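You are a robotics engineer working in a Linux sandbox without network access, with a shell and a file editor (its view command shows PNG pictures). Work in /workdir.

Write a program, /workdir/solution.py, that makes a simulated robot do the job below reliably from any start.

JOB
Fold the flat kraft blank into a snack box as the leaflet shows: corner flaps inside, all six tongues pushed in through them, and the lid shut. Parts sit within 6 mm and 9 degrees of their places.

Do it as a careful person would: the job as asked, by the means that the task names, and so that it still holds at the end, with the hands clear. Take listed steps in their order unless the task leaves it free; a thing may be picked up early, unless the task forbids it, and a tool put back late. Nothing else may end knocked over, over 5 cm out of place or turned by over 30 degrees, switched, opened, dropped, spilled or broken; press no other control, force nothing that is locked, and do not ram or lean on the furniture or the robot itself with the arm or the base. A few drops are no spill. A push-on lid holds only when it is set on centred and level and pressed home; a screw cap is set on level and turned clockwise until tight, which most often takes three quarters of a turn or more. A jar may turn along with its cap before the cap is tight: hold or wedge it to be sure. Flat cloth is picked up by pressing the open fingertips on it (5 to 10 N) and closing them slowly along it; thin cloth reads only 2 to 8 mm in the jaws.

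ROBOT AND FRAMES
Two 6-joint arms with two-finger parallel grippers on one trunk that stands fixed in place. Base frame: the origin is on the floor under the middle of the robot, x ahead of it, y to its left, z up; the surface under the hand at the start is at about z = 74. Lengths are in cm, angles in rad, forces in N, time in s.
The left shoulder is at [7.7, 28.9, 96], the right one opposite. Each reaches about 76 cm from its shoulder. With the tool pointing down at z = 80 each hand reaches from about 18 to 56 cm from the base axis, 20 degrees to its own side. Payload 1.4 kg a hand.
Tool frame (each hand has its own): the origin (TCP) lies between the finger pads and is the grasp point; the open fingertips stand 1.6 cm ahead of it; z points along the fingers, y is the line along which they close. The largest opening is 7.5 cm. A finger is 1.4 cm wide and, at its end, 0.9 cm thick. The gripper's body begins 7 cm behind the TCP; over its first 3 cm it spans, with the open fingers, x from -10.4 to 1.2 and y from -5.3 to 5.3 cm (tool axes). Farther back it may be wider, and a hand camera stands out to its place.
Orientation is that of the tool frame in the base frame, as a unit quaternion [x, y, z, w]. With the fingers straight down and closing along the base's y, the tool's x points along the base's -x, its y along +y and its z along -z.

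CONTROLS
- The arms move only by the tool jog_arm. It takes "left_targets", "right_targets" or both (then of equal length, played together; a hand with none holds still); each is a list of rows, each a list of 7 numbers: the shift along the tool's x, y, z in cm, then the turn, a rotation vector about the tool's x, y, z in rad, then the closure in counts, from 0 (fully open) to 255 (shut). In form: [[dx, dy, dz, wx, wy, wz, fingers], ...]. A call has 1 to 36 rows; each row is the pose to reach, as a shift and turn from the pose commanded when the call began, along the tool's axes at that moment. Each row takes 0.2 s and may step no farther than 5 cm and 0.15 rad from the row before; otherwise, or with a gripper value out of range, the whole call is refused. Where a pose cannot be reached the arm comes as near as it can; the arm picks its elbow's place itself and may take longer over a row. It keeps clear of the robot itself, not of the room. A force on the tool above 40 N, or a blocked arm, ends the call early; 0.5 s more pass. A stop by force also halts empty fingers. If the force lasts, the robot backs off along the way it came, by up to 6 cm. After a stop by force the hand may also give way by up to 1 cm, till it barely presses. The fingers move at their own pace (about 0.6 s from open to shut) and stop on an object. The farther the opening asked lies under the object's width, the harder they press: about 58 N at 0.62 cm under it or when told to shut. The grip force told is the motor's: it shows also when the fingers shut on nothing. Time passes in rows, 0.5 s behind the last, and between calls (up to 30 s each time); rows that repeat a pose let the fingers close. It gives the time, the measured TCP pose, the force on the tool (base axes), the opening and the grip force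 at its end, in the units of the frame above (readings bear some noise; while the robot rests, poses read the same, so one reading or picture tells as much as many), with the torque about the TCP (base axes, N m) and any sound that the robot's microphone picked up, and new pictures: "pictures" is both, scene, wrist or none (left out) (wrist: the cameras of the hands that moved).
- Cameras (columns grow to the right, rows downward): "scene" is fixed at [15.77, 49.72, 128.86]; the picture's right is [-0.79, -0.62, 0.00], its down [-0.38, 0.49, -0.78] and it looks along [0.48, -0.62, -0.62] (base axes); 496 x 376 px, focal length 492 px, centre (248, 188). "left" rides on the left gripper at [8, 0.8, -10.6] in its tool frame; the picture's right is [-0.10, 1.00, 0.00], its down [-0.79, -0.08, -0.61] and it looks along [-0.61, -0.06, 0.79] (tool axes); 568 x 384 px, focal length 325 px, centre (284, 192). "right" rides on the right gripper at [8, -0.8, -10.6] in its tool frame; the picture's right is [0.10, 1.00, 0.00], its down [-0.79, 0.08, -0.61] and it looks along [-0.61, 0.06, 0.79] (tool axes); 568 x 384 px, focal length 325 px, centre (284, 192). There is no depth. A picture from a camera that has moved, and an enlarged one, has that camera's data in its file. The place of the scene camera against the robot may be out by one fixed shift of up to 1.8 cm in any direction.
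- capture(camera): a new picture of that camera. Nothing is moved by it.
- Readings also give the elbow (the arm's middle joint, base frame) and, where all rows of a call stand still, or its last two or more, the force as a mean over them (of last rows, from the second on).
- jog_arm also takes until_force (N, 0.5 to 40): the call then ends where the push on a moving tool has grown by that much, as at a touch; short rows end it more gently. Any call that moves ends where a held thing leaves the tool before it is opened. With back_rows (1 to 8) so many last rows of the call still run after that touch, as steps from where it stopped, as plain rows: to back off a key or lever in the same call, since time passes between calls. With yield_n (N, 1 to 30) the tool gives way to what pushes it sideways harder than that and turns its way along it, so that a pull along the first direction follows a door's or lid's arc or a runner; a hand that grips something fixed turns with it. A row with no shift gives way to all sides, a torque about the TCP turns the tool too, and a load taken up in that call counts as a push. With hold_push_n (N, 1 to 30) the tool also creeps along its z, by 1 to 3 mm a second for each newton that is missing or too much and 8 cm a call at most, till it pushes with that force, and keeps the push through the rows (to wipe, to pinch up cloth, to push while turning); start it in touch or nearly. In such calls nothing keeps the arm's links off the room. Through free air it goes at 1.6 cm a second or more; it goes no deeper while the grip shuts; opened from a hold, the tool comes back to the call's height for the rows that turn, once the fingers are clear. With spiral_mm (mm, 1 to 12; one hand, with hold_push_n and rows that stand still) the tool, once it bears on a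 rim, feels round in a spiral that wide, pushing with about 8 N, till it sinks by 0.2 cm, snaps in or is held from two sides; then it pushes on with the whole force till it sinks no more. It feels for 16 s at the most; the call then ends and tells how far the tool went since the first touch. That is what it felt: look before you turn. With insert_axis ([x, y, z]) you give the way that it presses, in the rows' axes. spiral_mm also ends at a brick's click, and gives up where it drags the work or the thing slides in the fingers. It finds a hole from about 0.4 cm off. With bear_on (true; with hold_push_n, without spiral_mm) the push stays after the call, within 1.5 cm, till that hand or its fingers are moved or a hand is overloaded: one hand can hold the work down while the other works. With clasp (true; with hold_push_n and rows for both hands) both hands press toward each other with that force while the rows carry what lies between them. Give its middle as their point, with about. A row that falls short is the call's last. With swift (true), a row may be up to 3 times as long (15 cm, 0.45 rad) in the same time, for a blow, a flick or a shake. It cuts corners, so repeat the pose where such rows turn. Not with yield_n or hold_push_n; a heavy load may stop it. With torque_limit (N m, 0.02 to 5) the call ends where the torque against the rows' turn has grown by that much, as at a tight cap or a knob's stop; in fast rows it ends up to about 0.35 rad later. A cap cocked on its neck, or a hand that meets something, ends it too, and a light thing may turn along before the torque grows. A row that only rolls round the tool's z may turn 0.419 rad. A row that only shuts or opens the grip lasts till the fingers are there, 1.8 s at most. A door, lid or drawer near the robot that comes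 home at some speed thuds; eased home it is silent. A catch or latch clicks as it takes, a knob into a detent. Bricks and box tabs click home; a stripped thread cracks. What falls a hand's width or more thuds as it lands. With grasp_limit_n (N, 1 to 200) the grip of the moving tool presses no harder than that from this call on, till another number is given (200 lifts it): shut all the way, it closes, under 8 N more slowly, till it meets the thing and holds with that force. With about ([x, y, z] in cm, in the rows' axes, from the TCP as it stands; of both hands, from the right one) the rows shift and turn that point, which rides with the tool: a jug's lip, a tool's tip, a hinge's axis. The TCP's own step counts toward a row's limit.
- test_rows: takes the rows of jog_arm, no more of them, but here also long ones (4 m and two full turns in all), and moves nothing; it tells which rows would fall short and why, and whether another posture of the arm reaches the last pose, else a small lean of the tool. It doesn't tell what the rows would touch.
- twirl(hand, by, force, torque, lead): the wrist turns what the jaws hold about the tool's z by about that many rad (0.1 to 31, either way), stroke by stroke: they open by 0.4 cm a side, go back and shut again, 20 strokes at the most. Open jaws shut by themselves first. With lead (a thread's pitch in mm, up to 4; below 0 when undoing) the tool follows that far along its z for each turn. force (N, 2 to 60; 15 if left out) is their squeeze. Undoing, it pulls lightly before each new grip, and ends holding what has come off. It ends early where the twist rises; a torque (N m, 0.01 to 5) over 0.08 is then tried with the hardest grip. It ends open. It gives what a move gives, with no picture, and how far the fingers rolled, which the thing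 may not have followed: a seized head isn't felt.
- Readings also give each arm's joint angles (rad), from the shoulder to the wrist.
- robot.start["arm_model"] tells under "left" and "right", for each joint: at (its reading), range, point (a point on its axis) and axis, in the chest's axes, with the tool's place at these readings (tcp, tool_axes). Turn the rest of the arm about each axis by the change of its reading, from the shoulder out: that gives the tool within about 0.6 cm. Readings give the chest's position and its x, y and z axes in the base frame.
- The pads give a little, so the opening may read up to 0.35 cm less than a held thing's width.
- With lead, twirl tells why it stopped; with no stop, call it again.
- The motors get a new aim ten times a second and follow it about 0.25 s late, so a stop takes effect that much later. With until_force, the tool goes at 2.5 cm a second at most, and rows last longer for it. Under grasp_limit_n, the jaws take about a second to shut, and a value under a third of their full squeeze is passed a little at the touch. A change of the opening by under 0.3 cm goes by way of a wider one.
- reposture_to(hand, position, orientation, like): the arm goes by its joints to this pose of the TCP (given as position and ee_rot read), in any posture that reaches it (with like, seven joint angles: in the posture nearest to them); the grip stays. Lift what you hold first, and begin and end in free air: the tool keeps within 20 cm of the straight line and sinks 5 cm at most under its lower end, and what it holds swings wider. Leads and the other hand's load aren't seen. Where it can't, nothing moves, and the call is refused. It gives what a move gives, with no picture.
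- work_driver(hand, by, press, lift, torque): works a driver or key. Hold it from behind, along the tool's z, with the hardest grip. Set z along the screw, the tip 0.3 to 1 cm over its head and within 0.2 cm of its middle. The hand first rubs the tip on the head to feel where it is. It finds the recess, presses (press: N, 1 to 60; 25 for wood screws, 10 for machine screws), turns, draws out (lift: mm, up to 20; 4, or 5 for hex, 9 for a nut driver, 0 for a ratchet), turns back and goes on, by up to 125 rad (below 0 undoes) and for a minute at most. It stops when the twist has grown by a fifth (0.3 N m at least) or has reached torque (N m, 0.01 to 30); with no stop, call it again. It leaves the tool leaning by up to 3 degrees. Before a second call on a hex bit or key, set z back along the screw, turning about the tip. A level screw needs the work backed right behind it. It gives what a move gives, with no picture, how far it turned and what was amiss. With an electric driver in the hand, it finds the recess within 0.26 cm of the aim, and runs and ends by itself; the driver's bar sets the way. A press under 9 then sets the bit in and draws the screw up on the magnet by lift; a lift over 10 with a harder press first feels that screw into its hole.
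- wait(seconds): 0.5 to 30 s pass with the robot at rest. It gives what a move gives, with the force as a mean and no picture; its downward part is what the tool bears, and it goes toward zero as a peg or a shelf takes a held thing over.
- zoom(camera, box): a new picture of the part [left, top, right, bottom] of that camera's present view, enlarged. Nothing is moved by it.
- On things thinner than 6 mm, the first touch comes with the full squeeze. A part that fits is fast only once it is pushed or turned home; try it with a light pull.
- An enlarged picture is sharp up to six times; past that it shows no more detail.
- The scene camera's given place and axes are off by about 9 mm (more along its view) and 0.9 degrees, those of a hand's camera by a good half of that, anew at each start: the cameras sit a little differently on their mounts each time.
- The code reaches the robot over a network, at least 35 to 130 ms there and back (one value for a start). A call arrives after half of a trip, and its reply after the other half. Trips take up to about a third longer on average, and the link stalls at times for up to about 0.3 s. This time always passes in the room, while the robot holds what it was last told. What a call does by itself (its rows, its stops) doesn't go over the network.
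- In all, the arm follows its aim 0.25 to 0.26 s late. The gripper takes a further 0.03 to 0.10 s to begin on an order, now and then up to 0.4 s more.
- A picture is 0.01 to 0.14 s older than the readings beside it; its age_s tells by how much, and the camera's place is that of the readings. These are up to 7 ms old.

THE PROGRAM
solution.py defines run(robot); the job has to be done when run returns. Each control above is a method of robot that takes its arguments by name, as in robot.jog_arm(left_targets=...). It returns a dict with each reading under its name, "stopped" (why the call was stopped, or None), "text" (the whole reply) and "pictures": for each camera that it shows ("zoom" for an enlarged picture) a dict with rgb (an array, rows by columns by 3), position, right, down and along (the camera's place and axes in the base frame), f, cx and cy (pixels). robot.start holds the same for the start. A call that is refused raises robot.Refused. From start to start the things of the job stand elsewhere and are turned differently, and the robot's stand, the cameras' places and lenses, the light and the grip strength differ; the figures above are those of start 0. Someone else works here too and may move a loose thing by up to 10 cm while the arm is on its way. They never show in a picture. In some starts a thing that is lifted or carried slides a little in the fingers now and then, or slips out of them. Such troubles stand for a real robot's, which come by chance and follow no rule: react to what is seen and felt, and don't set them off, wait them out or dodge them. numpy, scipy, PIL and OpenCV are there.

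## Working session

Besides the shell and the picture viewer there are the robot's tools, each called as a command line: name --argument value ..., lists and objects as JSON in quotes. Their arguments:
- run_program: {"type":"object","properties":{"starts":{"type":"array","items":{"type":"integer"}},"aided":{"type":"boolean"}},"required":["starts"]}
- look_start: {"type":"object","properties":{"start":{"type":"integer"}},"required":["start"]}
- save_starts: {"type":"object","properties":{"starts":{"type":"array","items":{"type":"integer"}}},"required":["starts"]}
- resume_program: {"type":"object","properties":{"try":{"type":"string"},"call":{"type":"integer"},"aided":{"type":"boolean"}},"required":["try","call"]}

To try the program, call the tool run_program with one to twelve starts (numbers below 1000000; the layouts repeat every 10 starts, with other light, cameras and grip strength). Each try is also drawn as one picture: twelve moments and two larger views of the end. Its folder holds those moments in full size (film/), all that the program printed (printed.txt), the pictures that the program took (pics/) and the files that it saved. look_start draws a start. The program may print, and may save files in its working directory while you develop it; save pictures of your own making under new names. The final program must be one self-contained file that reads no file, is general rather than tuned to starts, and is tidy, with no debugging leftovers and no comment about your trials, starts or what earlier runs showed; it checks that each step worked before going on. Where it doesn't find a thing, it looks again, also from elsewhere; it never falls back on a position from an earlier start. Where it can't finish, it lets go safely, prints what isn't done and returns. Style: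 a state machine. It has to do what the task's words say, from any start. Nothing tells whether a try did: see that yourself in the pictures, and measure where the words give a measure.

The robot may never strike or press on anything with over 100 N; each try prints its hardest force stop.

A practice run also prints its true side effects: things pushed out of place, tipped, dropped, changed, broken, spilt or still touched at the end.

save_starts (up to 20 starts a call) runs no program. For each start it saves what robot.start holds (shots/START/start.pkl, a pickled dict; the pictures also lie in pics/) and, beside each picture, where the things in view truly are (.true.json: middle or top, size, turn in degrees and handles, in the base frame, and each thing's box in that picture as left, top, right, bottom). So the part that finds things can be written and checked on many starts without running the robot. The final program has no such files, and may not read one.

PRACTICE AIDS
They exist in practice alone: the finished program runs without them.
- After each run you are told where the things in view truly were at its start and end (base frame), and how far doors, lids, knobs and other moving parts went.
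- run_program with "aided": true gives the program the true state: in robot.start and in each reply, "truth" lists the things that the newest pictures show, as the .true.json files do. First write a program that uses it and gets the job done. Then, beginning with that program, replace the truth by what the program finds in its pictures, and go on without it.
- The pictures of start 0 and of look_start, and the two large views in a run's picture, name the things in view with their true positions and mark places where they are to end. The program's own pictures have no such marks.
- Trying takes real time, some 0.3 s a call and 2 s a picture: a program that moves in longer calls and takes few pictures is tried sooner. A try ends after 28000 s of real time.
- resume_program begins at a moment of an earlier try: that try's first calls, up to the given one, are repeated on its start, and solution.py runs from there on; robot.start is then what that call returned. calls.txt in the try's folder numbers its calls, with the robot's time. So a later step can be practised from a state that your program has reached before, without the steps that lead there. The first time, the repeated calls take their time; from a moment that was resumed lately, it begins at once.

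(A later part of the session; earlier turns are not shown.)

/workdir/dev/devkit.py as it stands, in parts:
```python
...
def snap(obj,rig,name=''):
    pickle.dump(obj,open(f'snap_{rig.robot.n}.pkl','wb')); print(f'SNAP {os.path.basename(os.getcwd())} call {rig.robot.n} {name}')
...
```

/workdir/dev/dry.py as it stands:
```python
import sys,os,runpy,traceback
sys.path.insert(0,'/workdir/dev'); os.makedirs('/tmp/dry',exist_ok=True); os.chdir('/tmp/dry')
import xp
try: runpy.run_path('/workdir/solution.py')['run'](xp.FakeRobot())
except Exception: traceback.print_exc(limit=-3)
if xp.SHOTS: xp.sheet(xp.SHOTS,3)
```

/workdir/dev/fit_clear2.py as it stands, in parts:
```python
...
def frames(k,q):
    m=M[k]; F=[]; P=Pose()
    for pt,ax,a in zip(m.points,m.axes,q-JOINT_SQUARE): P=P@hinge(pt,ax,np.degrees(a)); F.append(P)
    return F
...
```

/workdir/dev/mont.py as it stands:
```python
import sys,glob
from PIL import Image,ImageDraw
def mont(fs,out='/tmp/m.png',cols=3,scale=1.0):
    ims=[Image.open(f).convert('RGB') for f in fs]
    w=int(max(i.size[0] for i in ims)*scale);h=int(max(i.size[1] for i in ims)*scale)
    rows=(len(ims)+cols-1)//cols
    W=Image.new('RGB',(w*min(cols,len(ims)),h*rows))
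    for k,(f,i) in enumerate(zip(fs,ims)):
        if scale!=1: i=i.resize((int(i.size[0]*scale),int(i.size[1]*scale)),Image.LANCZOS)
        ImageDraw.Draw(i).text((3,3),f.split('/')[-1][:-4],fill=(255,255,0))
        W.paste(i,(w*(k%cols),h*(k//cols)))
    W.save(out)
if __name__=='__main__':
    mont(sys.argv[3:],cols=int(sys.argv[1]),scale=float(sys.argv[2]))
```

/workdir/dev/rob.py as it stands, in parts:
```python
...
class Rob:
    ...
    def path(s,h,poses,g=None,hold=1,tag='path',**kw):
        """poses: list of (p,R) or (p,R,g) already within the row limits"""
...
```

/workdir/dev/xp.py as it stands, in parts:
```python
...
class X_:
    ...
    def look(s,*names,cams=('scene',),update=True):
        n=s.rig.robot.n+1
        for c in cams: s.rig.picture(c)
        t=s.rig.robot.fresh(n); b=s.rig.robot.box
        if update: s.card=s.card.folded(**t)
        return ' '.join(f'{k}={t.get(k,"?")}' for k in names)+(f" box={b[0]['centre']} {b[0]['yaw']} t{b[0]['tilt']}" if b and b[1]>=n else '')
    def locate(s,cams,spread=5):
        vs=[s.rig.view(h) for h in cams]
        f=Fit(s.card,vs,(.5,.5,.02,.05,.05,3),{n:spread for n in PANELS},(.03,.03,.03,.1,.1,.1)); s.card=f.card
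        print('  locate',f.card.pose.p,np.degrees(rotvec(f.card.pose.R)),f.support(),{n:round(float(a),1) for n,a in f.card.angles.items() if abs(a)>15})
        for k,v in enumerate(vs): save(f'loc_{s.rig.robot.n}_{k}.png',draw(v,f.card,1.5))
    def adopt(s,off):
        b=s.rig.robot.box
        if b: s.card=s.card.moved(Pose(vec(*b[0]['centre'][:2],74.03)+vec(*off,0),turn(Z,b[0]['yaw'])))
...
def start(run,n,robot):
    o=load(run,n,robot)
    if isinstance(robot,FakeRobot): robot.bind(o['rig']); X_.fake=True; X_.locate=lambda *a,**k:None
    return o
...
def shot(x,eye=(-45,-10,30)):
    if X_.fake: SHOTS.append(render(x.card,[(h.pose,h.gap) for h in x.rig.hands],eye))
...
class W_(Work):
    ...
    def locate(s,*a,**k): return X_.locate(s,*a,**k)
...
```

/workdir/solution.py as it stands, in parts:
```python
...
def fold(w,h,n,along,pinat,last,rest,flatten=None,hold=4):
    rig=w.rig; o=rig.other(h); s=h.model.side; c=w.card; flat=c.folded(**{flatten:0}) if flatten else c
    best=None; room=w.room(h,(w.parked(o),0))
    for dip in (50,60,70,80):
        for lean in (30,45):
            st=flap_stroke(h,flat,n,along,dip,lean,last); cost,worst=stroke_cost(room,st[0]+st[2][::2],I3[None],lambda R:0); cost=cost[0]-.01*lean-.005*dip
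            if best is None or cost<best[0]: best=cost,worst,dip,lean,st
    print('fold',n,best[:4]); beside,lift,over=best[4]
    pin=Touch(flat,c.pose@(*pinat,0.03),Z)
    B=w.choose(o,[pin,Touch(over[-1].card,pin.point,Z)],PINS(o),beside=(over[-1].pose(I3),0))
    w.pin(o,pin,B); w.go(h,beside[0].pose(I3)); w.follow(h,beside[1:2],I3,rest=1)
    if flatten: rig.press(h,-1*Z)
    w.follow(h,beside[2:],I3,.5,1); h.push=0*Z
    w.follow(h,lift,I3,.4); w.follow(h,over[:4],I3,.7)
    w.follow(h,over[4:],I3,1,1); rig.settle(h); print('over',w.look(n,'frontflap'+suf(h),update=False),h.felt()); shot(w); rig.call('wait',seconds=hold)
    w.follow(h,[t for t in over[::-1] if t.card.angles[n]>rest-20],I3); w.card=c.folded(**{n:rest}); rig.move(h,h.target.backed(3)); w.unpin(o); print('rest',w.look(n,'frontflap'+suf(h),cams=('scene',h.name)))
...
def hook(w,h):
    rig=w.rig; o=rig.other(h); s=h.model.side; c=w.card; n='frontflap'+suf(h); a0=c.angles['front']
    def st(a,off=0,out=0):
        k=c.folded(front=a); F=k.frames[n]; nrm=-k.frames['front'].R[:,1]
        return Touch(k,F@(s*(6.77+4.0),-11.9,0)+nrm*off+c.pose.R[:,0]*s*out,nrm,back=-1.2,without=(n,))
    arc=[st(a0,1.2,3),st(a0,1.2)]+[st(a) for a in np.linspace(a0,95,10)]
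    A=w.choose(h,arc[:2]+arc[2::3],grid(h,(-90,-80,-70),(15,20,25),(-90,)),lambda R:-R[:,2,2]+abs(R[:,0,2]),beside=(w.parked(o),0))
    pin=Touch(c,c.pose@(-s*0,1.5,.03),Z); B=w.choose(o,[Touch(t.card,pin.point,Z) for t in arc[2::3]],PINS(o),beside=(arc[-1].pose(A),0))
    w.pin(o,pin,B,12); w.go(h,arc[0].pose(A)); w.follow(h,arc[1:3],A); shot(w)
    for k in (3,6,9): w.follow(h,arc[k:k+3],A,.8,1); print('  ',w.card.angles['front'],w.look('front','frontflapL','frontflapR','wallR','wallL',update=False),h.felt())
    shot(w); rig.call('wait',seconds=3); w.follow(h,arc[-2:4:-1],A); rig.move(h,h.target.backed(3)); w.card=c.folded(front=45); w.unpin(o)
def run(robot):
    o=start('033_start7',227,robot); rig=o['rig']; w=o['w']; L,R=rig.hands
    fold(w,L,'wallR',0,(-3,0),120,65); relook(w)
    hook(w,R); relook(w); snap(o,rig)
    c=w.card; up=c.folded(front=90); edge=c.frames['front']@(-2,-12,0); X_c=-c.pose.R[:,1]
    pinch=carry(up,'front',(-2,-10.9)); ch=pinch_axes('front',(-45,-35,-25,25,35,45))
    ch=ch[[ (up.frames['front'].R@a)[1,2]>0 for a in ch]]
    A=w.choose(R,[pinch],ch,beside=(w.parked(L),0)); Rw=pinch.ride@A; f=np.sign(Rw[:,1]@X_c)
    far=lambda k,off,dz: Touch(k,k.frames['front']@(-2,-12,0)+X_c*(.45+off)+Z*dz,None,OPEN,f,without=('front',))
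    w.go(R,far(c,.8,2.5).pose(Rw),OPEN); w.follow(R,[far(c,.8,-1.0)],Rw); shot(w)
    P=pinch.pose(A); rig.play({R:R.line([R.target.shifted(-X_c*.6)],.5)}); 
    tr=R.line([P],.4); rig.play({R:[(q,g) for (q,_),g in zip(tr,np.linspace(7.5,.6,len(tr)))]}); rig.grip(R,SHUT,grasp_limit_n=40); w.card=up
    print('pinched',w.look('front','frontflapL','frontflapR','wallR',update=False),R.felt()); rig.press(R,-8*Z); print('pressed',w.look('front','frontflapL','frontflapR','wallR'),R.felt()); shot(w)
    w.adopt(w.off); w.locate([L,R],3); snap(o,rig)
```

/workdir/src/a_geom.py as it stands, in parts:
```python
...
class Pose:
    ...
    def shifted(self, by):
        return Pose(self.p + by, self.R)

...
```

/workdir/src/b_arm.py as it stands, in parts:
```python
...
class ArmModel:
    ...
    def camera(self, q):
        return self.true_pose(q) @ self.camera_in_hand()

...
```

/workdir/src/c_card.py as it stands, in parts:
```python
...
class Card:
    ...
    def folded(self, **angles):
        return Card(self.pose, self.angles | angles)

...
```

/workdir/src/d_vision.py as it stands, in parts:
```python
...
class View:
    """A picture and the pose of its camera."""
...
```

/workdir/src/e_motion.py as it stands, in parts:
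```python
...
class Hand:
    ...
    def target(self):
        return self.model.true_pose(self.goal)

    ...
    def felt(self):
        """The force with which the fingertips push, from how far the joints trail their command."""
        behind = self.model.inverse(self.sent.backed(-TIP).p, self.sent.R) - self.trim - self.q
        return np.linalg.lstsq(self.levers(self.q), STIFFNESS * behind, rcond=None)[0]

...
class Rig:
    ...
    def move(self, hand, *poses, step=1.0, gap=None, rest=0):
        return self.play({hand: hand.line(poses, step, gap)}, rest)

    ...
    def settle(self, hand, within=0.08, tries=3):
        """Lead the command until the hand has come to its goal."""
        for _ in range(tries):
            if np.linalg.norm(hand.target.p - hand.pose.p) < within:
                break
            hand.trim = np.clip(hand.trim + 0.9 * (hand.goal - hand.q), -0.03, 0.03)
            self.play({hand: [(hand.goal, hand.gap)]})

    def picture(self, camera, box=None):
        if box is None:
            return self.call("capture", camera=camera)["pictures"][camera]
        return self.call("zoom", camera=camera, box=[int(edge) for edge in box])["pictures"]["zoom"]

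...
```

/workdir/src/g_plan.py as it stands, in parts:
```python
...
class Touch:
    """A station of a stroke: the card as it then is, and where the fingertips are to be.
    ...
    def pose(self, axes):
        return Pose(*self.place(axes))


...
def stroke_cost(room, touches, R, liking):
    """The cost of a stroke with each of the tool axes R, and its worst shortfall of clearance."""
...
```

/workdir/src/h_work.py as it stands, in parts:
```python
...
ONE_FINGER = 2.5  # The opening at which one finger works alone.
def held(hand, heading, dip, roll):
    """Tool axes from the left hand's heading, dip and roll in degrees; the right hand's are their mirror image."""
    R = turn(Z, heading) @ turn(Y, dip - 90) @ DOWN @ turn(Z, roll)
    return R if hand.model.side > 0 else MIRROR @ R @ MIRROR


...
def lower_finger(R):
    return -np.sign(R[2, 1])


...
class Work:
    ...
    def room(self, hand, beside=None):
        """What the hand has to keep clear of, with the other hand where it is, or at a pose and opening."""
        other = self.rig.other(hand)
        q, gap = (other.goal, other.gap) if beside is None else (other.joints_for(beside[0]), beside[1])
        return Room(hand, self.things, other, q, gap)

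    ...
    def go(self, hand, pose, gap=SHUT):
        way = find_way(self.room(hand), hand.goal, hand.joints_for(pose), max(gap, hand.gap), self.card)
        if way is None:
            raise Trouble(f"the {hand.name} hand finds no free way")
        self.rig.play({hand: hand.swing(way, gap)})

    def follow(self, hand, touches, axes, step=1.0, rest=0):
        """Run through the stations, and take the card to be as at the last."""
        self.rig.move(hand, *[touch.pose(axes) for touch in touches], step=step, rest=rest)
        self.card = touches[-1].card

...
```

```bash
cd /workdir; sed -i 's/    w.pin(o,pin,B); w.go(h,beside/    w.park(h); w.pin(o,pin,B); w.go(h,beside/; s/    w.pin(o,pin,B,12); w.go/    w.park(h); w.pin(o,pin,B,12); w.go/; s/    w.go(R,far(c,.8,2.5)/    w.park(L); w.go(R,far(c,.8,2.5)/' solution.py; python3 dev/dry.py | tail -20
```

```text
fold wallR (np.float64(-1.15), array([-1.47]), 80, 45)
   choose right (-15, 75, 0) -0.3 -0.9
over wallR=? frontflapR=? [-0.12  0.14  0.16]
rest wallR=? frontflapR=?
   choose right (-80, 20, -90) 0.2 -1.2
   choose left (-90, 75, 30) -0.3 -0.9
   36.14044222343273 front=? frontflapL=? frontflapR=? wallR=? wallL=? [ 0.96  0.28 -0.86]
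   65.57022111171636 front=? frontflapL=? frontflapR=? wallR=? wallL=? [ 0.96  0.31 -0.94]
   95.0 front=? frontflapL=? frontflapR=? wallR=? wallL=? [ 0.91  0.31 -1.05]
SNAP dry call 269 
   choose right (-45, 0, -90) -0.3 -1.3
pinched front=? frontflapL=? frontflapR=? wallR=? [ 1.14  0.55 -1.1 ]
pressed front=? frontflapL=? frontflapR=? wallR=? [ 1.02  0.44 -1.21]
SNAP dry call 278 
```

resume_program --try "033_start7" --call 227 --aided true

```text
start 7: the program ran to its end; ended at 444 s after 59 calls; force stops 0; side effects: kraft front is still touched; picture: runs/038_start7/film.png
truly, at the start (base frame, cm): kraft snack box middle [44.6, -4.2, 74.0], turned -1.0 degrees; kraft snack box left back tongue middle [33.1, 0.0, 75.0], turned to -0.0 degrees (shut 65.0, open 0.0); kraft snack box left lid skirt middle [36.1, 13.9, 74.3], turned to 12.0 degrees (shut 90.0, open 0.0); kraft snack box left back corner flap middle [36.3, 4.5, 74.0], turned to 0.0 degrees (shut 90.0, open 0.0); kraft snack box left lid tongue middle [35.9, 17.7, 74.4], turned to -0.0 degrees (shut 36.0, open 0.0); kraft snack box left front corner flap middle [34.7, -12.6, 74.7], turned to -0.0 degrees (shut 90.0, open 0.0); kraft snack box left front tongue middle [32.9, -7.8, 75.0], turned to -0.0 degrees (shut 65.0, open 0.0); kraft snack box left lid corner flap middle [36.1, 21.2, 74.3], turned to -0.0 degrees (shut 90.0, open 0.0); kraft snack box left wall middle [34.7, -4.0, 74.7], turned to 11.9 degrees (shut 90.0, open 0.0); kraft snack box front wall middle [44.3, -13.0, 74.7], turned to 11.8 degrees (shut 90.0, open 0.0); kraft snack box lid middle [45.0, 13.7, 74.0], turned to -0.0 degrees (shut 90.0, open 0.0); kraft snack box back wall middle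 [44.8, 4.7, 74.0], turned to -0.0 degrees (shut 90.0, open 0.0); large gold collar middle [43.5, -30.0, 75.7], turned -90.0 degrees; kraft snack box lid lip middle [45.2, 21.0, 74.4], turned to 12.0 degrees (shut 90.0, open 0.0); kraft snack box right front corner flap middle [54.0, -13.1, 74.7], turned to -0.0 degrees (shut 90.0, open 0.0); kraft snack box right back corner flap middle [53.2, 4.0, 74.0], turned to 0.0 degrees (shut 90.0, open 0.0)
truly, at the end (base frame, cm): kraft snack box middle [40.9, 0.8, 74.1], turned 94.0 degrees; kraft snack box front wall middle [46.9, 1.2, 77.2], turned to 85.7 degrees (shut 90.0, open 0.0); kraft snack box left front corner flap middle [44.5, -5.9, 77.2], turned to 85.9 degrees (shut 90.0, open 0.0); kraft snack box right front corner flap middle [43.5, 7.8, 77.2], turned to 89.5 degrees (shut 90.0, open 0.0); kraft snack box left wall middle [41.6, -8.9, 75.1], turned to 20.8 degrees (shut 90.0, open 0.0); kraft snack box right front tongue middle [44.2, 9.9, 78.4], turned to -0.0 degrees (shut 65.0, open 0.0); kraft snack box right wall middle [40.4, 8.9, 76.8], turned to 66.4 degrees (shut 90.0, open 0.0); kraft snack box left back tongue middle [37.9, -10.8, 75.8], turned to -0.0 degrees (shut 65.0, open 0.0); kraft snack box right back tongue middle [36.5, 9.3, 78.5], turned to -0.0 degrees (shut 65.0, open 0.0); kraft snack box back wall middle [32.1, 0.2, 74.1], turned to -1.1 degrees (shut 90.0, open 0.0); kraft snack box left back corner flap middle [33.1, -8.2, 74.1], turned to 0.6 degrees (shut 90.0, open 0.0); kraft snack box right back corner flap middle [31.9, 8.6, 74.1], turned to 0.2 degrees (shut 90.0, open 0.0); kraft snack box lid middle [23.1, -0.5, 72.9], turned to -10.1 degrees (shut 90.0, open 0.0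); kraft snack box right lid skirt middle [22.5, 8.5, 73.2], turned to 12.0 degrees (shut 90.0, open 0.0); kraft snack box left lid skirt middle [23.7, -9.4, 73.2], turned to 12.0 degrees (shut 90.0, open 0.0); leaflet middle [76.0, 1.7, 87.3], turned -93.0 degrees
truly, parts that move: kraft snack box left back tongue turns from 65 (shut) to 0 (open) degrees: -0 at the start, -0 to -0 on the way, -0 at the end; kraft snack box left lid skirt turns from 90 (shut) to 0 (open) degrees: 12 at the start, 12 to 12 on the way, 12 at the end; kraft snack box left back corner flap turns from 90 (shut) to 0 (open) degrees: 0 at the start, 0 to 0.6 on the way, 0.6 at the end; kraft snack box left lid tongue turns from 36 (shut) to 0 (open) degrees: -0 at the start, -0 to -0 on the way, -0 at the end; kraft snack box left front corner flap turns from 90 (shut) to 0 (open) degrees: -0 at the start, -0 to 88 on the way, 85.9 at the end; kraft snack box left front tongue turns from 65 (shut) to 0 (open) degrees: -0 at the start, -0 to -0 on the way, -0 at the end; kraft snack box left lid corner flap turns from 90 (shut) to 0 (open) degrees: -0 at the start, -0 to -0 on the way, -0 at the end; kraft snack box left wall turns from 90 (shut) to 0 (open) degrees: 11.9 at the start, 11.9 to 24.5 on the way, 20.8 at the end
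fold wallR (np.float64(-1.15), array([-1.47]), 80, 45)
   choose right (-15, 75, 0) -0.3 -0.9
over wallR=118.8 frontflapR=118.9 box=[42.2, 1.1, 74.0] 94.0 t0 [ 0.01 -0.84  0.01]
rest wallR=67.7 frontflapR=90.2 box=[42.2, 1.2, 74.1] 94.0 t0
  locate [41.52  1.65 74.04] [-0.   -0.   94.51] (841, 870) {'wallL': 24.4, 'frontflapL': 86.3, 'wallR': 67.8, 'frontflapR': 90.6}
   choose right (-80, 20, -90) 0.2 -1.2
   choose left (-90, 75, 30) -0.3 -0.9
   37.38601437926325 front=33.5 frontflapL=88.0 frontflapR=90.1 wallR=67.6 wallL=24.4 box=[42.2, 1.2, 74.0] 94.0 t0 [-1.19 -0.53  0.76]
   66.19300718963163 front=64.2 frontflapL=87.8 frontflapR=90.1 wallR=67.6 wallL=24.4 box=[42.2, 1.2, 74.0] 94.0 t0 [-0.88 -0.32  0.19]
   95.0 front=90.6 frontflapL=87.7 frontflapR=90.1 wallR=67.6 wallL=19.8 box=[42.2, 1.2, 74.0] 94.0 t0 [-0.94 -0.45 -0.75]
  locate [41.48  1.81 74.03] [-0.   -0.   94.81] (785, 809) {'front': 46.5, 'wallL': 19.8, 'frontflapL': 86.7, 'wallR': 67.6, 'frontflapR': 90.3}
SNAP 038_start7 call 275 
   choose right (-45, 0, -90) -0.3 -1.3
pinched front=84.1 frontflapL=85.9 frontflapR=89.5 wallR=66.4 box=[40.9, 0.8, 74.1] 94.0 t0 [ 1.43  0.65 -2.41]
pressed front=85.7 frontflapL=85.9 frontflapR=89.5 wallR=66.4 box=[40.9, 0.8, 74.1] 94.0 t0 [  1.35   1.09 -10.23]
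  locate [40.17  1.35 74.01] [ 0.    0.   94.74] (509, 604) {'front': 86.7, 'wallL': 20.3, 'frontflapL': 85.2, 'wallR': 66.0, 'frontflapR': 89.9}
SNAP 038_start7 call 286
```

```bash
cd /workdir; ls runs/038_start7 runs/038_start7/pics | head -60; python3 dev/mont.py 2 1 runs/038_start7/loc_28*.png
```

```text
runs/038_start7:
calls.txt
film
film.png
loc_253_0.png
loc_253_1.png
loc_275_0.png
loc_275_1.png
loc_286_0.png
loc_286_1.png
pics
printed.txt
snap_275.pkl
snap_286.pkl
solution.py

runs/038_start7/pics:
271_right.json
271_right.png
286_scene.json
286_scene.png
292_scene.json
292_scene.png
293_left.json
293_left.png
296_scene.json
296_scene.png
297_left.json
297_left.png
298_right.json
298_right.png
306_scene.json
306_scene.png
308_scene.json
308_scene.png
310_scene.json
310_scene.png
318_scene.json
318_scene.png
319_left.json
319_left.png
320_right.json
320_right.png
327_scene.json
327_scene.png
329_scene.json
329_scene.png
330_left.json
330_left.png
331_right.json
331_right.png
```

View /workdir/runs/038_start7/film.png

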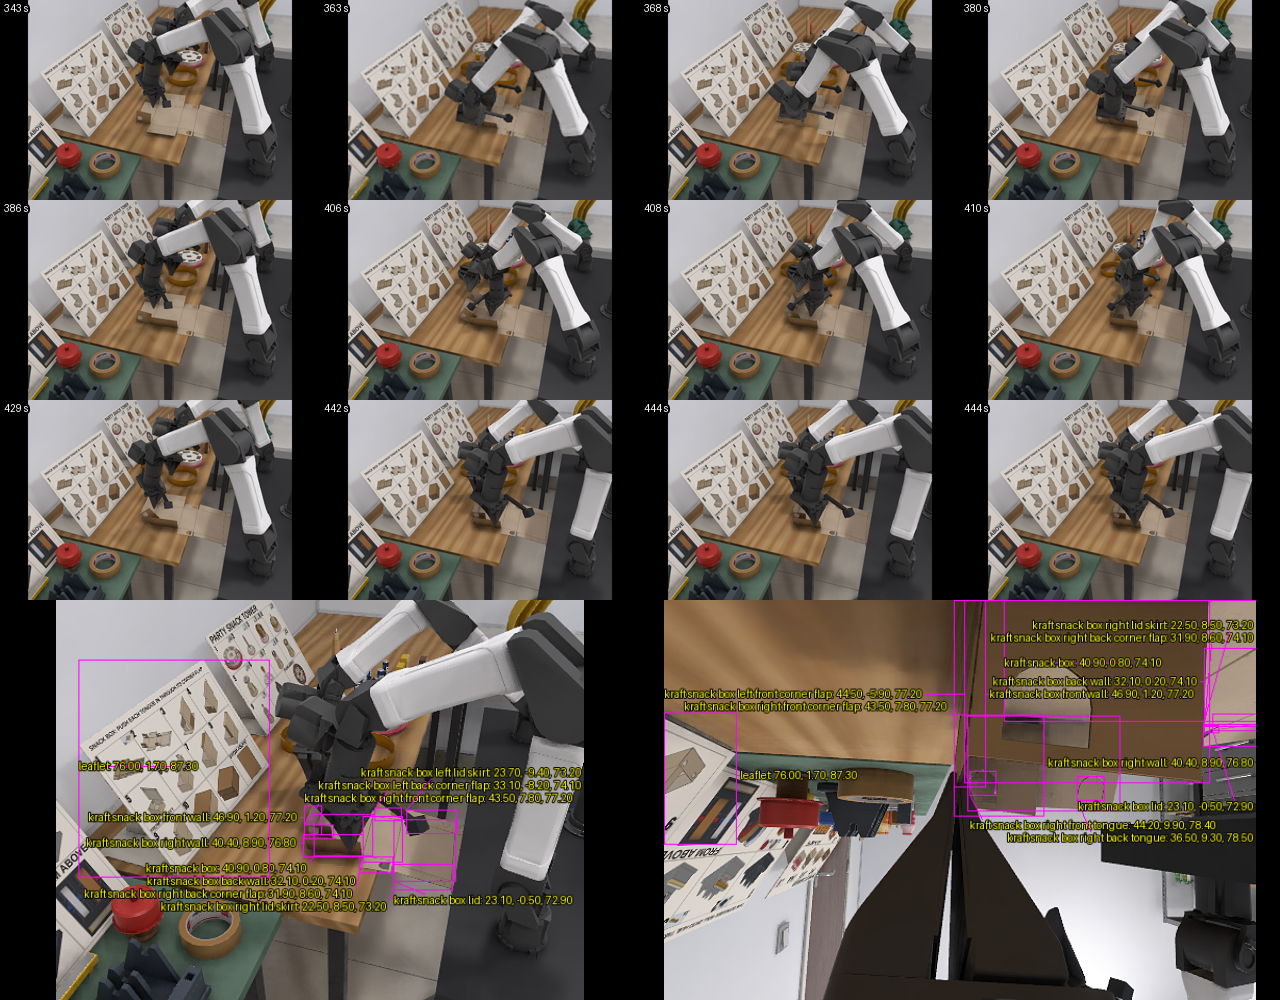

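```bash
cd /workdir; cp solution.py dev/exp_hook.py; cat src/d_vision.py; cat src/f_calib.py; cat dev/viz.py dev/dry.py; cat src/b_arm.py | sed -n 1,104p
```

```text
from c_card import *  # DEV

# ---------------------------------------------------------------- seeing

DARK = 80  # Nothing but the robot is darker than this.


def stated_pose(picture):
    u, _, v = np.linalg.svd(np.c_[picture["right"], picture["down"], picture["along"]])
    return Pose(picture["position"], u @ v)


class View:
    """A picture and the pose of its camera."""

    def __init__(self, picture, pose):
        self.rgb, self.pose, self.prior = picture["rgb"], pose, pose
        self.f, self.centre = picture["f"], vec(picture["cx"], picture["cy"]) - 0.5
        self.size = vec(*self.rgb.shape[1::-1])
        self.tone = np.log(self.rgb.astype("f4") + 12)

    def project(self, points):
        """Pixels, and the points in the camera's axes."""
        seen = (points - self.pose.p) @ self.pose.R
        return self.centre + self.f * seen[..., :2] / np.maximum(seen[..., 2:], 1), seen

    def inside(self, pixels, seen, border=3):
        return np.all((pixels > border) & (pixels < self.size - 1 - border), -1) & (seen[..., 2] > 2)

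    def lines(self, card):
        """Of the card's edge points that face this camera: number, place, pixel, direction, place in the camera."""
        points, ways = card.edge_points()
        index = np.flatnonzero(~card.hides(self.pose.p, points))
        pixels, seen = self.project(points[index])
        along = self.project(points[index] + 0.05 * ways[index])[0] - pixels
        return index, points[index], pixels, along / (np.linalg.norm(along, axis=1)[:, None] + 1e-9), seen

    def read(self, image, pixels):
        return cv2.remap(image, pixels[..., 0].astype("f4"), pixels[..., 1].astype("f4"),
                         cv2.INTER_LINEAR, borderMode=cv2.BORDER_REPLICATE)

    def edge_field(self, blur):
        """The direction of the edges at each pixel, as the cosine and sine of twice its angle."""
        smooth = cv2.GaussianBlur(self.tone, (0, 0), 1.2)
        gx, gy = cv2.Sobel(smooth, cv2.CV_32F, 1, 0) / 8, cv2.Sobel(smooth, cv2.CV_32F, 0, 1) / 8
        xx, yy, xy = (gx * gx).sum(2), (gy * gy).sum(2), (gx * gy).sum(2)
        field = np.stack([yy - xx, -2 * xy], -1) / (xx + yy + 2e-4)[..., None]
        field[cv2.dilate((self.rgb.max(2) < DARK).astype("u1"), np.ones((5, 5))) > 0] = 0
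        return cv2.GaussianBlur(field, (0, 0), blur) - cv2.GaussianBlur(field, (0, 0), 5 * blur)

    def align(self, card, reach=60):
        """Turn and shift the camera so that the card's lines lie roughly on those of the picture."""
        half = reach // 2
        field = cv2.resize(self.edge_field(1.5), None, fx=0.5, fy=0.5, interpolation=cv2.INTER_AREA)
        shape, field = field.shape, np.pad(field, ((half, half), (half, half), (0, 0)))
        _, _, pixels, along, seen = self.lines(card)
        angle, best = np.arctan2(along[:, 1], along[:, 0]), (-np.inf,)
        for roll in np.radians(np.arange(-7.5, 7.6, 1.5)):
            for scale in (0.94, 0.97, 1, 1.03, 1.06):
                moved = (pixels - self.centre) @ rot(Z * roll)[:2, :2].T * scale + self.centre
                ok = self.inside(moved, seen)
                cells, twice = (moved[ok] / 2).astype(int), 2 * (angle[ok] + roll)
                stencil = np.zeros(shape, "f4")
                np.add.at(stencil, (cells[:, 1], cells[:, 0]), np.c_[np.cos(twice), np.sin(twice)])
                _, score, _, (u, v) = cv2.minMaxLoc(cv2.matchTemplate(field, stencil, cv2.TM_CCORR))
                best = max(best, (score, roll, scale, 2 * (u - half), 2 * (v - half)))
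        _, roll, scale, du, dv = best
        self.pose = self.pose @ Pose(R=rot(vec(dv / self.f, -du / self.f, -roll)))
        self.pose = self.pose.backed(np.median(seen[:, 2]) * (1 / scale - 1))

    def match(self, card, reach):
        """Look across each line of the card for the picture's edge, within reach pixels."""
        lines = self.lines(card)
        index, points, pixels, along, seen = (item[self.inside(lines[2], lines[4])] for item in lines)
        if not len(index):
            return None
        across, steps = np.c_[-along[:, 1], along[:, 0]], np.arange(-reach - 4, reach + 4.01, 0.5)
        rays = pixels[:, None] + steps[:, None] * across[:, None]
        profile = sum(self.read(self.tone, rays + k * along[:, None]) for k in (-1.5, 0, 1.5)) / 3
        dark = maximum_filter1d(profile.max(2) < np.log(DARK + 12), 9, axis=1)
        step = 2 * np.linalg.norm(gaussian_filter1d(profile, 1.6, axis=1, order=1), axis=2)
        groove = 12 * gaussian_filter1d(profile.mean(2), 2.4, axis=1, order=2)
        strength = np.where((EDGE_KIND[index] == RIM)[:, None], step, groove)
        before, at, after, steps = strength[:, :-2], strength[:, 1:-1], strength[:, 2:], steps[1:-1]
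        peak = (at > before) & (at >= after) & (at > 0.008) & ~dark[:, 1:-1] & (np.abs(steps) <= reach)
        trust = np.where(peak, at / (np.abs(at) + 0.03), 0)
        pick = np.arange(len(index)), (trust * np.exp(-0.85 * (steps / reach) ** 2)).argmax(1)
        bend = np.minimum(before[pick] - 2 * at[pick] + after[pick], -1e-9)
        offset = steps[pick[1]] + 0.5 * np.clip(0.5 * (before[pick] - after[pick]) / bend, -0.5, 0.5)
        slope = np.c_[across, -(across * seen[:, :2]).sum(1) / seen[:, 2]] * self.f / seen[:, 2:]
        return dict(index=index, points=points, slope=slope @ self.pose.R.T, offset=offset, trust=trust[pick],
                    open=~dark[:, dark.shape[1] // 2], scale=self.f / seen[:, 2])


class Fit:
    """Fits the card's pose and creases, and the cameras' poses, to the edges in some views.

    Each is held to its first value within a spread: cm and degrees for poses, degrees for creases."""

    def __init__(self, card, views, pose_spread, crease_spread, view_spread, reaches=(10, 7, 5, 3, 3, 2)):
        self.prior, self.card, self.views = card, card, views
        in_radians = vec(1, 1, 1, *np.radians([1, 1, 1]))
        spread = np.r_[vec(*pose_spread) * in_radians, np.radians([crease_spread.get(n, 0) for n in NAMES]),
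                       np.tile(vec(*view_spread) * in_radians, len(views))]
        self.weight = 1 / np.maximum(spread, 1e-5) ** 2
        for reach in reaches:
            self.step(reach)
        self.matches = [view.match(self.card, 2) for view in views]

    def drift(self):
        def apart(now, then):
            return np.r_[now.p - then.p, rotvec(now.R @ then.R.T)]
        return np.concatenate([apart(self.card.pose, self.prior.pose),
                               np.radians([self.card.angles[n] - self.prior.angles[n] for n in NAMES])]
                              + [apart(view.pose, view.prior) for view in self.views])

    def step(self, reach):
        card, first = self.card, 6 + len(NAMES)
        pivots, axes = (np.array([card.creases[name][k] for name in NAMES]) for k in (0, 1))
        blocks = [np.zeros((0, len(self.weight) + 3))]
        for k, view in enumerate(self.views):
            found = view.match(card, reach)
            if found is None:
                continue
            slope, points = found["slope"], found["points"]
            rows = np.zeros((len(slope), len(self.weight)))
            rows[:, :6] = np.c_[slope, np.cross(points - card.pose.p, slope)]
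            rows[:, 6:first] = ((np.cross(points, slope) @ axes.T - slope @ np.cross(axes, pivots).T)
                                * MOVED_BY[EDGE_PART[found["index"]]])
            rows[:, first + 6 * k:first + 6 * k + 6] = -np.c_[slope, np.cross(points - view.pose.p, slope)]
            noise = np.hypot(max(0.35 * reach, 0.6), 0.025 * found["scale"])
            blocks.append(np.c_[rows, found["offset"], found["trust"], noise])
        table = np.vstack(blocks)
        rows, (offset, trust, noise) = table[:, :-3], table[:, -3:].T
        drift, change = self.drift(), np.zeros(len(self.weight))
        for _ in range(5):
            weight = 0.25 * trust / (noise ** 2 + 2 * (offset - rows @ change) ** 2)
            self.information = rows.T @ (rows * weight[:, None]) + np.diag(self.weight)
            change = np.linalg.solve(self.information, rows.T @ (weight * offset) - self.weight * drift)
        self.card = Card(Pose(card.pose.p + change[:3], rot(change[3:6]) @ card.pose.R),
                         {n: card.angles[n] + np.degrees(d) for n, d in zip(NAMES, change[6:first])})
        for view, d in zip(self.views, change[first:].reshape(-1, 6)):
            view.pose = Pose(view.pose.p + d[:3], rot(d[3:]) @ view.pose.R)

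    def support(self, names=NAMES):
        """How many of the edge points of these parts lie on an edge, and how many are in open view."""
        hits = shown = 0
        for found in filter(None, self.matches):
            mine = np.isin(EDGE_PART[found["index"]], [NAMES.index(name) for name in names]) & found["open"]
            hits += np.sum(mine & (found["trust"] > 0) & (np.abs(found["offset"]) < 0.8 + 0.03 * found["scale"]))
            shown += np.sum(mine)
        return int(hits), int(shown)
from e_motion import *  # DEV

# ---------------------------------------------------------------- calibration

STILL = (0, 0, 0, 0, 0, 0)
FINGER_MARK = vec(0.55, 0.1, -0.1)  # The middle of a fingertip's outline, from the inner edge of its end.


def find_fingertip(view, guess):
    """The pixel in the middle of the last 3 mm of the dark finger whose tip is near the guess."""
    grey = cv2.GaussianBlur(view.rgb.max(2).astype("f4"), (0, 0), 1.0)
    threshold = (np.percentile(grey, 3) + np.percentile(grey, 70)) / 2
    count, labels, stats, _ = cv2.connectedComponentsWithStats((grey < min(threshold, 110)).astype("u1"))
    low = [k for k in range(1, count) if stats[k, 1] + stats[k, 3] == len(grey) and stats[k, 1] > 0]
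    if not low:
        return None
    v, u = np.nonzero(labels == max(low, key=lambda k: stats[k, 4]))
    end = v < v.min() + 0.2 * view.f / guess[2]
    return vec(u[end].mean(), v[end].mean())


class Calibration:
    """Gathers what the hand cameras saw of the still blank and of their own fingers, and fits the arm models."""

    def __init__(self, hands, card):
        self.hands, self.card = hands, card
        self.sights, self.marks = [], []

    def add_sight(self, hand, view, first):
        if first:
            view.align(self.card)
        view.prior = view.pose
        fit = Fit(self.card, [view], STILL, {}, (1, 1, 1, 3, 3, 3), (14, 10, 7, 5, 3, 3, 2, 2))
        hits, shown = fit.support()
        if hits < max(200, 0.65 * shown):
            return False
        self.sights.append((self.hands.index(hand), hand.q, self.card.pose.inv() @ view.pose))
        self.solve()
        return True

    def solve(self):
        size = len(CAL_MEAN)
        for _ in range(3):
            rows = [np.c_[np.diag(1 / np.tile(CAL_SPREAD, 2)), np.zeros((2 * size, 3))],
                    np.c_[np.zeros((3, 2 * size)), np.eye(3) / 100]]
            misses = [(CAL_MEAN - hand.model.cal) / CAL_SPREAD for hand in self.hands] + [np.zeros(3)]
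            for k, q, seen in self.sights:
                model, seen = self.hands[k].model, self.card.pose @ seen
                camera, slopes = model.camera(q), np.zeros((6, 2 * size + 3))
                slopes[:, k * size:(k + 1) * size] = model.camera_slopes(q)
                slopes[:, -3:] = -np.c_[np.eye(6)[:, :2], np.r_[np.cross(Z, seen.p - self.card.pose.p), Z]]
                weigh = np.block([[np.eye(3) / 0.07, -skew(18 * seen.R[:, 2]) / 0.07],
                                  [np.zeros((3, 3)), np.eye(3) / 0.0025]])
                rows.append(weigh @ slopes)
                misses.append(weigh @ np.r_[seen.p - camera.p, rotvec(seen.R @ camera.R.T)])
            for k, point, ray in self.marks:
                camera = self.hands[k].model.camera_in_hand()
                arm = point - camera.p
                seen = arm @ camera.R
                weigh = np.c_[np.eye(2), -seen[:2] / seen[2]] @ camera.R.T / 0.015
                slopes = np.zeros((2, 2 * size + 3))
                slopes[:, k * size + MOUNT.start:k * size + MOUNT.stop] = weigh @ np.c_[-np.eye(3), skew(arm)]
                rows.append(slopes)
                misses.append((ray * seen[2] - seen[:2]) / 0.015)
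            change = np.linalg.lstsq(np.vstack(rows), np.concatenate(misses), rcond=None)[0]
            for k, hand in enumerate(self.hands):
                hand.model.cal += change[k * size:(k + 1) * size]
            pose = self.card.pose
            self.card = self.card.moved(Pose(pose.p + (*change[-3:-1], 0), rot(Z * change[-1]) @ pose.R))
        self.misses = misses[3:]
"""Tiny painter's-algorithm renderer of the planned scene."""
from devkit import *
from g_plan import *
def boxfaces(low,high,P):
    c=np.array([[(low,high)[i][0],(low,high)[j][1],(low,high)[k][2]] for i in (0,1) for j in (0,1) for k in (0,1)],float); c=P@c
    return [c[list(f)] for f in ((0,1,3,2),(4,5,7,6),(0,1,5,4),(2,3,7,6),(0,2,6,4),(1,3,7,5))]
def handfaces(P,gap):
    out=[]
    for s in (-1,1):
        for x0,x1,t,z0,z1 in FINGER_STEPS+((-.7,.7,.9,-1.3,0),): out+=boxfaces((x0,s*gap/2,z0),(x1,s*(gap/2+t),z1),P)
    for x0,x1,h,z0,z1 in BODY_BLOCKS: out+=boxfaces((x0,-h,z0),(x1,h,z1),P)
    return out
def render(card,hands,eye,at=None,size=(420,340),f=620,extra=()):
    at=card.pose.p+[0,0,5] if at is None else at; eye=at+np.array(eye,float)
    R=aim(at-eye,y=-Z+1e-3*X); W,H=size
    im=np.full((H,W,3),255,np.uint8); zb=np.full((H,W),1e9); ids=np.zeros((H,W),int)
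    faces=[(card.corners(n),(225,200,160)) for n in PANELS]+[(card.frames[n]@np.c_[o,np.full(len(o),s)],(250,120,60)) for n,o in TONGUES.items() for s in (-.03,.03)]+[(card.frames[n]@np.c_[o,np.full(len(o),s)],(90,60,30)) for n,o in HOLES.items() for s in (-.03,.03)]
    for k,(P,g) in enumerate(hands): faces+=[(fc,[(110,140,230),(120,200,120),(200,120,200)][k%3]) for fc in handfaces(P,g)]
    faces+=list(extra)
    v,u=np.mgrid[:H,:W]; rays=np.stack([(u-W/2)/f,(v-H/2)/f,np.ones((H,W))],-1)
    for i,(c,col) in enumerate(faces):
        c=(c-eye)@R
        if c[:,2].min()<1: continue
        n=np.cross(c[1]-c[0],c[2]-c[1]); 
        if np.linalg.norm(n)<1e-9: continue
        n=unit(n); m=np.zeros((H,W),np.uint8); cv2.fillPoly(m,[np.round((c[:,:2]/c[:,2:]*f+[W/2,H/2])*16).astype(np.int32)],1,shift=4); m=m>0
        d=(c[0]@n)/(rays[m]@n+1e-12); ok=(d<zb[m])&(d>0); idx=tuple(a[ok] for a in np.nonzero(m))
        zb[idx]=d[ok]; ids[idx]=i+1; im[idx]=np.array(col)*(.55+.45*abs(n@unit([.3,-.5,.8])))
    e=(ids!=np.roll(ids,1,0))|(ids!=np.roll(ids,1,1)); im[e]=im[e]//2
    return im
def sheet(ims,cols,name='/tmp/v.png'):
    ims=list(ims)+[np.full_like(ims[0],255)]*(-len(ims)%cols)
    save(name,np.vstack([np.hstack(ims[i:i+cols]) for i in range(0,len(ims),cols)]))
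def descr(R,C=None):
    R=R if C is None else C.R.T@R
    z=R[:,2]; return 'az%.0f el%.0f x%s'%(np.degrees(np.arctan2(z[1],z[0])),np.degrees(np.arcsin(-z[2])),R[:,0].round(1))
class FakeHand:
    def __init__(s,name): s.name=name; s.model=ArmModel(1 if name=='left' else -1)
import sys,os,runpy,traceback
sys.path.insert(0,'/workdir/dev'); os.makedirs('/tmp/dry',exist_ok=True); os.chdir('/tmp/dry')
import xp
try: runpy.run_path('/workdir/solution.py')['run'](xp.FakeRobot())
except Exception: traceback.print_exc(limit=-3)
if xp.SHOTS: xp.sheet(xp.SHOTS,3)
from a_geom import *  # DEV

# ---------------------------------------------------------------- arm model

TIP = 1.6  # Hand poses in this program are those of the fingertips, this far ahead of the TCP.
JOINT_LOW = vec(-2.583, -1.536, 0.035, -1.536, 0.035, -2.059)
JOINT_HIGH = vec(3.019, 2.059, 3.054, 1.536, 3.107, 2.059)
JOINT_SQUARE = vec(0, 0, np.pi / 2, np.pi / 2, np.pi / 2, 0)
UPPER_ARM, FOREARM, FOREARM_RISE, WRIST_DROP = 26.4, 24.5, 6.0, 7.4
WRIST_IN_HAND = vec(-4.4, 0, -16.625 - TIP)
LINK_MASS = vec(0, 1.47, 0.98, 0.47, 0.4, 0.6)
DOWN = np.diag([-1.0, 1, -1])

# What is calibrated: joint zeros, shift and turn of the arm's foot, sag per N m, shift and turn of the camera.
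ZEROS, FOOT, SAG, MOUNT = slice(0, 6), slice(6, 12), slice(12, 16), slice(16, 22)
CAL_MEAN = np.r_[np.zeros(12), np.radians([0.05, 0.05, 0.5, 0.3]), np.zeros(6)]
CAL_SPREAD = np.r_[np.radians([1.5, 1.5, 1.5, 3, 3, 3]), 1, 1, 0.7, np.radians([0.6, 0.8, 0.5]),
                   np.radians([0.1, 0.15, 0.3, 0.3]), 0.4, 0.4, 0.7, np.radians([0.7, 0.7, 0.7])]


class ArmModel:
    """Kinematics of one arm, both as its motors read and, after calibration, as it truly is."""

    def __init__(self, side):
        self.side = side
        y = 30.0 * side
        self.points = np.array([[6, y, 91.9], [8, y, 96], [8, y, 122.4],
                                [32.5, y, 128.4], [36.45, y, 121], [32.5, y, 117.5]])
        self.axes = np.array([-side * Z, Y, Y, Y, side * X, side * Z])
        self.square = Pose((28.1, y, 104.375 - TIP), DOWN)
        self.cal = CAL_MEAN.copy()
        self.mount = Pose()

    def forward(self, q):
        """The hand's pose, and each joint's point and axis."""
        R, t, points, axes = np.eye(3), np.zeros(3), [], []
        for point, axis, angle in zip(self.points, self.axes, q - JOINT_SQUARE):
            points.append(R @ point + t)
            axes.append(R @ axis)
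            step = rot(axis * angle)
            R, t = R @ step, t + R @ (point - step @ point)
        return Pose(t, R) @ self.square, np.array(points), np.array(axes)

    def inverse(self, p, R):
        """Joint angles for hand places p and axes R, one or many. They are NaN beyond the arm's length."""
        wrist = p + R @ WRIST_IN_HAND - vec(6, 30 * self.side, 96)
        swing = np.arctan2(wrist[..., 1], wrist[..., 0])
        c, s = np.cos(swing)[..., None], np.sin(swing)[..., None]
        ahead, aside, above = c * R[..., 0, :] + s * R[..., 1, :], c * R[..., 1, :] - s * R[..., 0, :], R[..., 2, :]
        pitch, yaw = np.arctan2(-ahead[..., 2], -above[..., 2]), np.arcsin(np.clip(aside[..., 2], -1, 1))
        lead = np.cos(pitch)[..., None] * ahead - np.sin(pitch)[..., None] * above
        out = np.hypot(wrist[..., 0], wrist[..., 1]) - 2 + WRIST_DROP * np.sin(pitch)
        up = wrist[..., 2] + WRIST_DROP * np.cos(pitch)
        fore, span = np.hypot(FOREARM, FOREARM_RISE), np.hypot(out, up)
        with np.errstate(invalid="ignore"):
            elbow = np.arccos((UPPER_ARM ** 2 + fore ** 2 - span ** 2) / (2 * UPPER_ARM * fore))
            shoulder = np.arctan2(out, up) - np.arcsin(fore * np.sin(elbow) / span)
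        bend = np.pi / 2 - elbow + np.arctan2(FOREARM_RISE, FOREARM)
        roll = np.arctan2(-lead[..., 1], -lead[..., 0])
        return JOINT_SQUARE + np.stack([-self.side * swing, shoulder, bend, pitch - shoulder - bend,
                                        self.side * yaw, self.side * roll], -1)

    def load(self, q):
        """Gravity's torque on joints 2 to 5."""
        pose, points, axes = self.forward(q)
        centres = np.array([points[0], (points[1] + points[2]) / 2, (points[2] + points[3]) / 2,
                            points[4], points[5], pose @ (-4, 0, -10.6)])
        return np.array([-0.0981 * np.cross(LINK_MASS[j:] @ (centres[j:] - points[j]), Z) @ axes[j]
                         for j in range(1, 5)])

    def slack(self, q):
        return self.cal[ZEROS] + np.r_[0, self.cal[SAG] * (self.load(q) - vec(10.5, 4.8, 0, 0)), 0]

    def foot(self):
        R = rot(self.cal[FOOT][3:])
        return Pose(self.points[0] - R @ self.points[0] + self.cal[FOOT][:3], R)

    def true_pose(self, q):
        return self.foot() @ self.forward(q + self.slack(q))[0]

    def joints_for(self, pose, margin=0.03):
        """The motor angles that truly bring the hand to a pose, or None."""
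        pose = self.foot().inv() @ pose
        q = self.inverse(pose.p, pose.R)
        if np.isnan(q).any():
            return None
        q = q - self.slack(q - self.cal[ZEROS])
        return q if np.all(q > JOINT_LOW + margin) and np.all(q < JOINT_HIGH - margin) else None

    def camera_in_hand(self):
        return Pose(self.mount.p + self.cal[MOUNT][:3], rot(self.cal[MOUNT][3:]) @ self.mount.R)

    def camera(self, q):
        return self.true_pose(q) @ self.camera_in_hand()

    def camera_slopes(self, q):
        """How the camera shifts and turns, in base axes, with each calibrated number."""
        hand, points, axes = self.forward(q + self.slack(q))
        eye = hand @ self.camera_in_hand().p
        joints = np.r_[np.cross(axes, eye - points).T, axes.T]
        none = np.zeros((3, 3))
        foot = np.block([[np.eye(3), -skew(eye - self.points[0])], [none, np.eye(3)]])
        sag = joints[:, 1:5] * (self.load(q) - vec(10.5, 4.8, 0, 0))
        return np.c_[joints, foot, sag, np.block([[hand.R, none], [none, hand.R]])]
```

```bash
cd /workdir; cat > solution.py <<'E'
import sys
sys.path.insert(0,'/workdir/dev')
from xp import *
from h_work import carry,glide,on_panel,pinch_axes,slip_under,flap_stroke,leaning
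I3=np.eye(3); G=ONE_FINGER
def tipbox(w,h,size=70):
    v=View(dict(rgb=np.zeros((384,568,3),'u1'),f=325,cx=284,cy=192),h.model.camera(h.q)); return v
def run(robot):
    o=start('038_start7',286,robot); rig=o['rig']; w=o['w']; L,R=rig.hands
    c=w.card; a=c.angles['front']; up=c.folded(front=92)
    d=up.frames['front']@(-2,-10.9,0)-c.frames['front']@(-2,-10.9,0); print(d)
    rig.move(R,R.target.shifted(d),step=.2,rest=2); w.card=up
    print(w.look('front','frontflapR','wallR',cams=('right',)),R.felt())
    A=held(L,-80,15,-90); f=lower_finger(A)
    def st(a,depth,drop=.75):
        k=w.card.folded(wallR=a); F=k.frames['wallR']; return Touch(k,F@(12.37-drop,-3.9,depth-.08),None,G,f,without=('wallR','frontflapR'))
    a0=w.card.angles['wallR']
    print(stroke_cost(w.room(L),[st(a0,-2),st(90,0),st(90,1)],A[None],lambda R:0))
    w.go(L,st(a0,-2.5).pose(A).shifted(1*Z),G); rig.settle(L)
    w.adopt(w.off); w.locate([L,R],3); shot(w)
    a0=w.card.angles['wallR']
    w.follow(L,[st(a,-.05) for a in np.linspace(a0,86,5)],A,.4,1); rig.settle(L); print(w.look('front','frontflapR','wallR','fronttongueR',cams=('left',)),L.felt()); 
    w.locate([L,R],3); snap(o,rig)
    for d in (0,.25,.5,.75,1,1.25,1.5,1.8,2.1):
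        w.follow(L,[st(90,d)],A,.15,2); n=rig.robot.n
        print(d,w.look('front','frontflapR','wallR','fronttongueR',cams=('right',),update=False),L.felt(),w.card.frames['wallR'].inv()@(L.pose@(0,f*(G+.9)/2,0)))
    rig.picture('left')
    w.follow(L,[st(90,-2.5)],A,.3,2); print(w.look('front','frontflapR','wallR','fronttongueR',cams=('right','left'),update=False)); snap(o,rig)
E
python3 dev/dry.py | tail -20
```

```text
[-0.48 -0.04  0.01]
front=? frontflapR=? wallR=? [ 0.88  0.34 -1.11]
(array([-0.05]), array([-0.15]))
front=? frontflapR=? wallR=? fronttongueR=? [ 0.06  0.   -0.03]
SNAP dry call 293 
0 front=? frontflapR=? wallR=? fronttongueR=? [0.02 0.42 0.35] [11.54 -3.89 -0.01]
0.25 front=? frontflapR=? wallR=? fronttongueR=? [-0.02  0.45  0.56] [11.5  -3.87  0.23]
0.5 front=? frontflapR=? wallR=? fronttongueR=? [-0.08  0.5   0.72] [11.47 -3.86  0.48]
0.75 front=? frontflapR=? wallR=? fronttongueR=? [-0.17  0.56  0.83] [11.45 -3.86  0.73]
1 front=? frontflapR=? wallR=? fronttongueR=? [-0.28  0.64  0.92] [11.45 -3.87  0.98]
1.25 front=? frontflapR=? wallR=? fronttongueR=? [-0.4   0.72  0.99] [11.45 -3.88  1.23]
1.5 front=? frontflapR=? wallR=? fronttongueR=? [-0.52  0.8   1.04] [11.45 -3.9   1.49]
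1.8 front=? frontflapR=? wallR=? fronttongueR=? [-0.66  0.9   1.09] [11.46 -3.92  1.79]
2.1 front=? frontflapR=? wallR=? fronttongueR=? [-0.76  0.98  1.12] [11.47 -3.93  2.1 ]
front=? frontflapR=? wallR=? fronttongueR=?
SNAP dry call 315 
```

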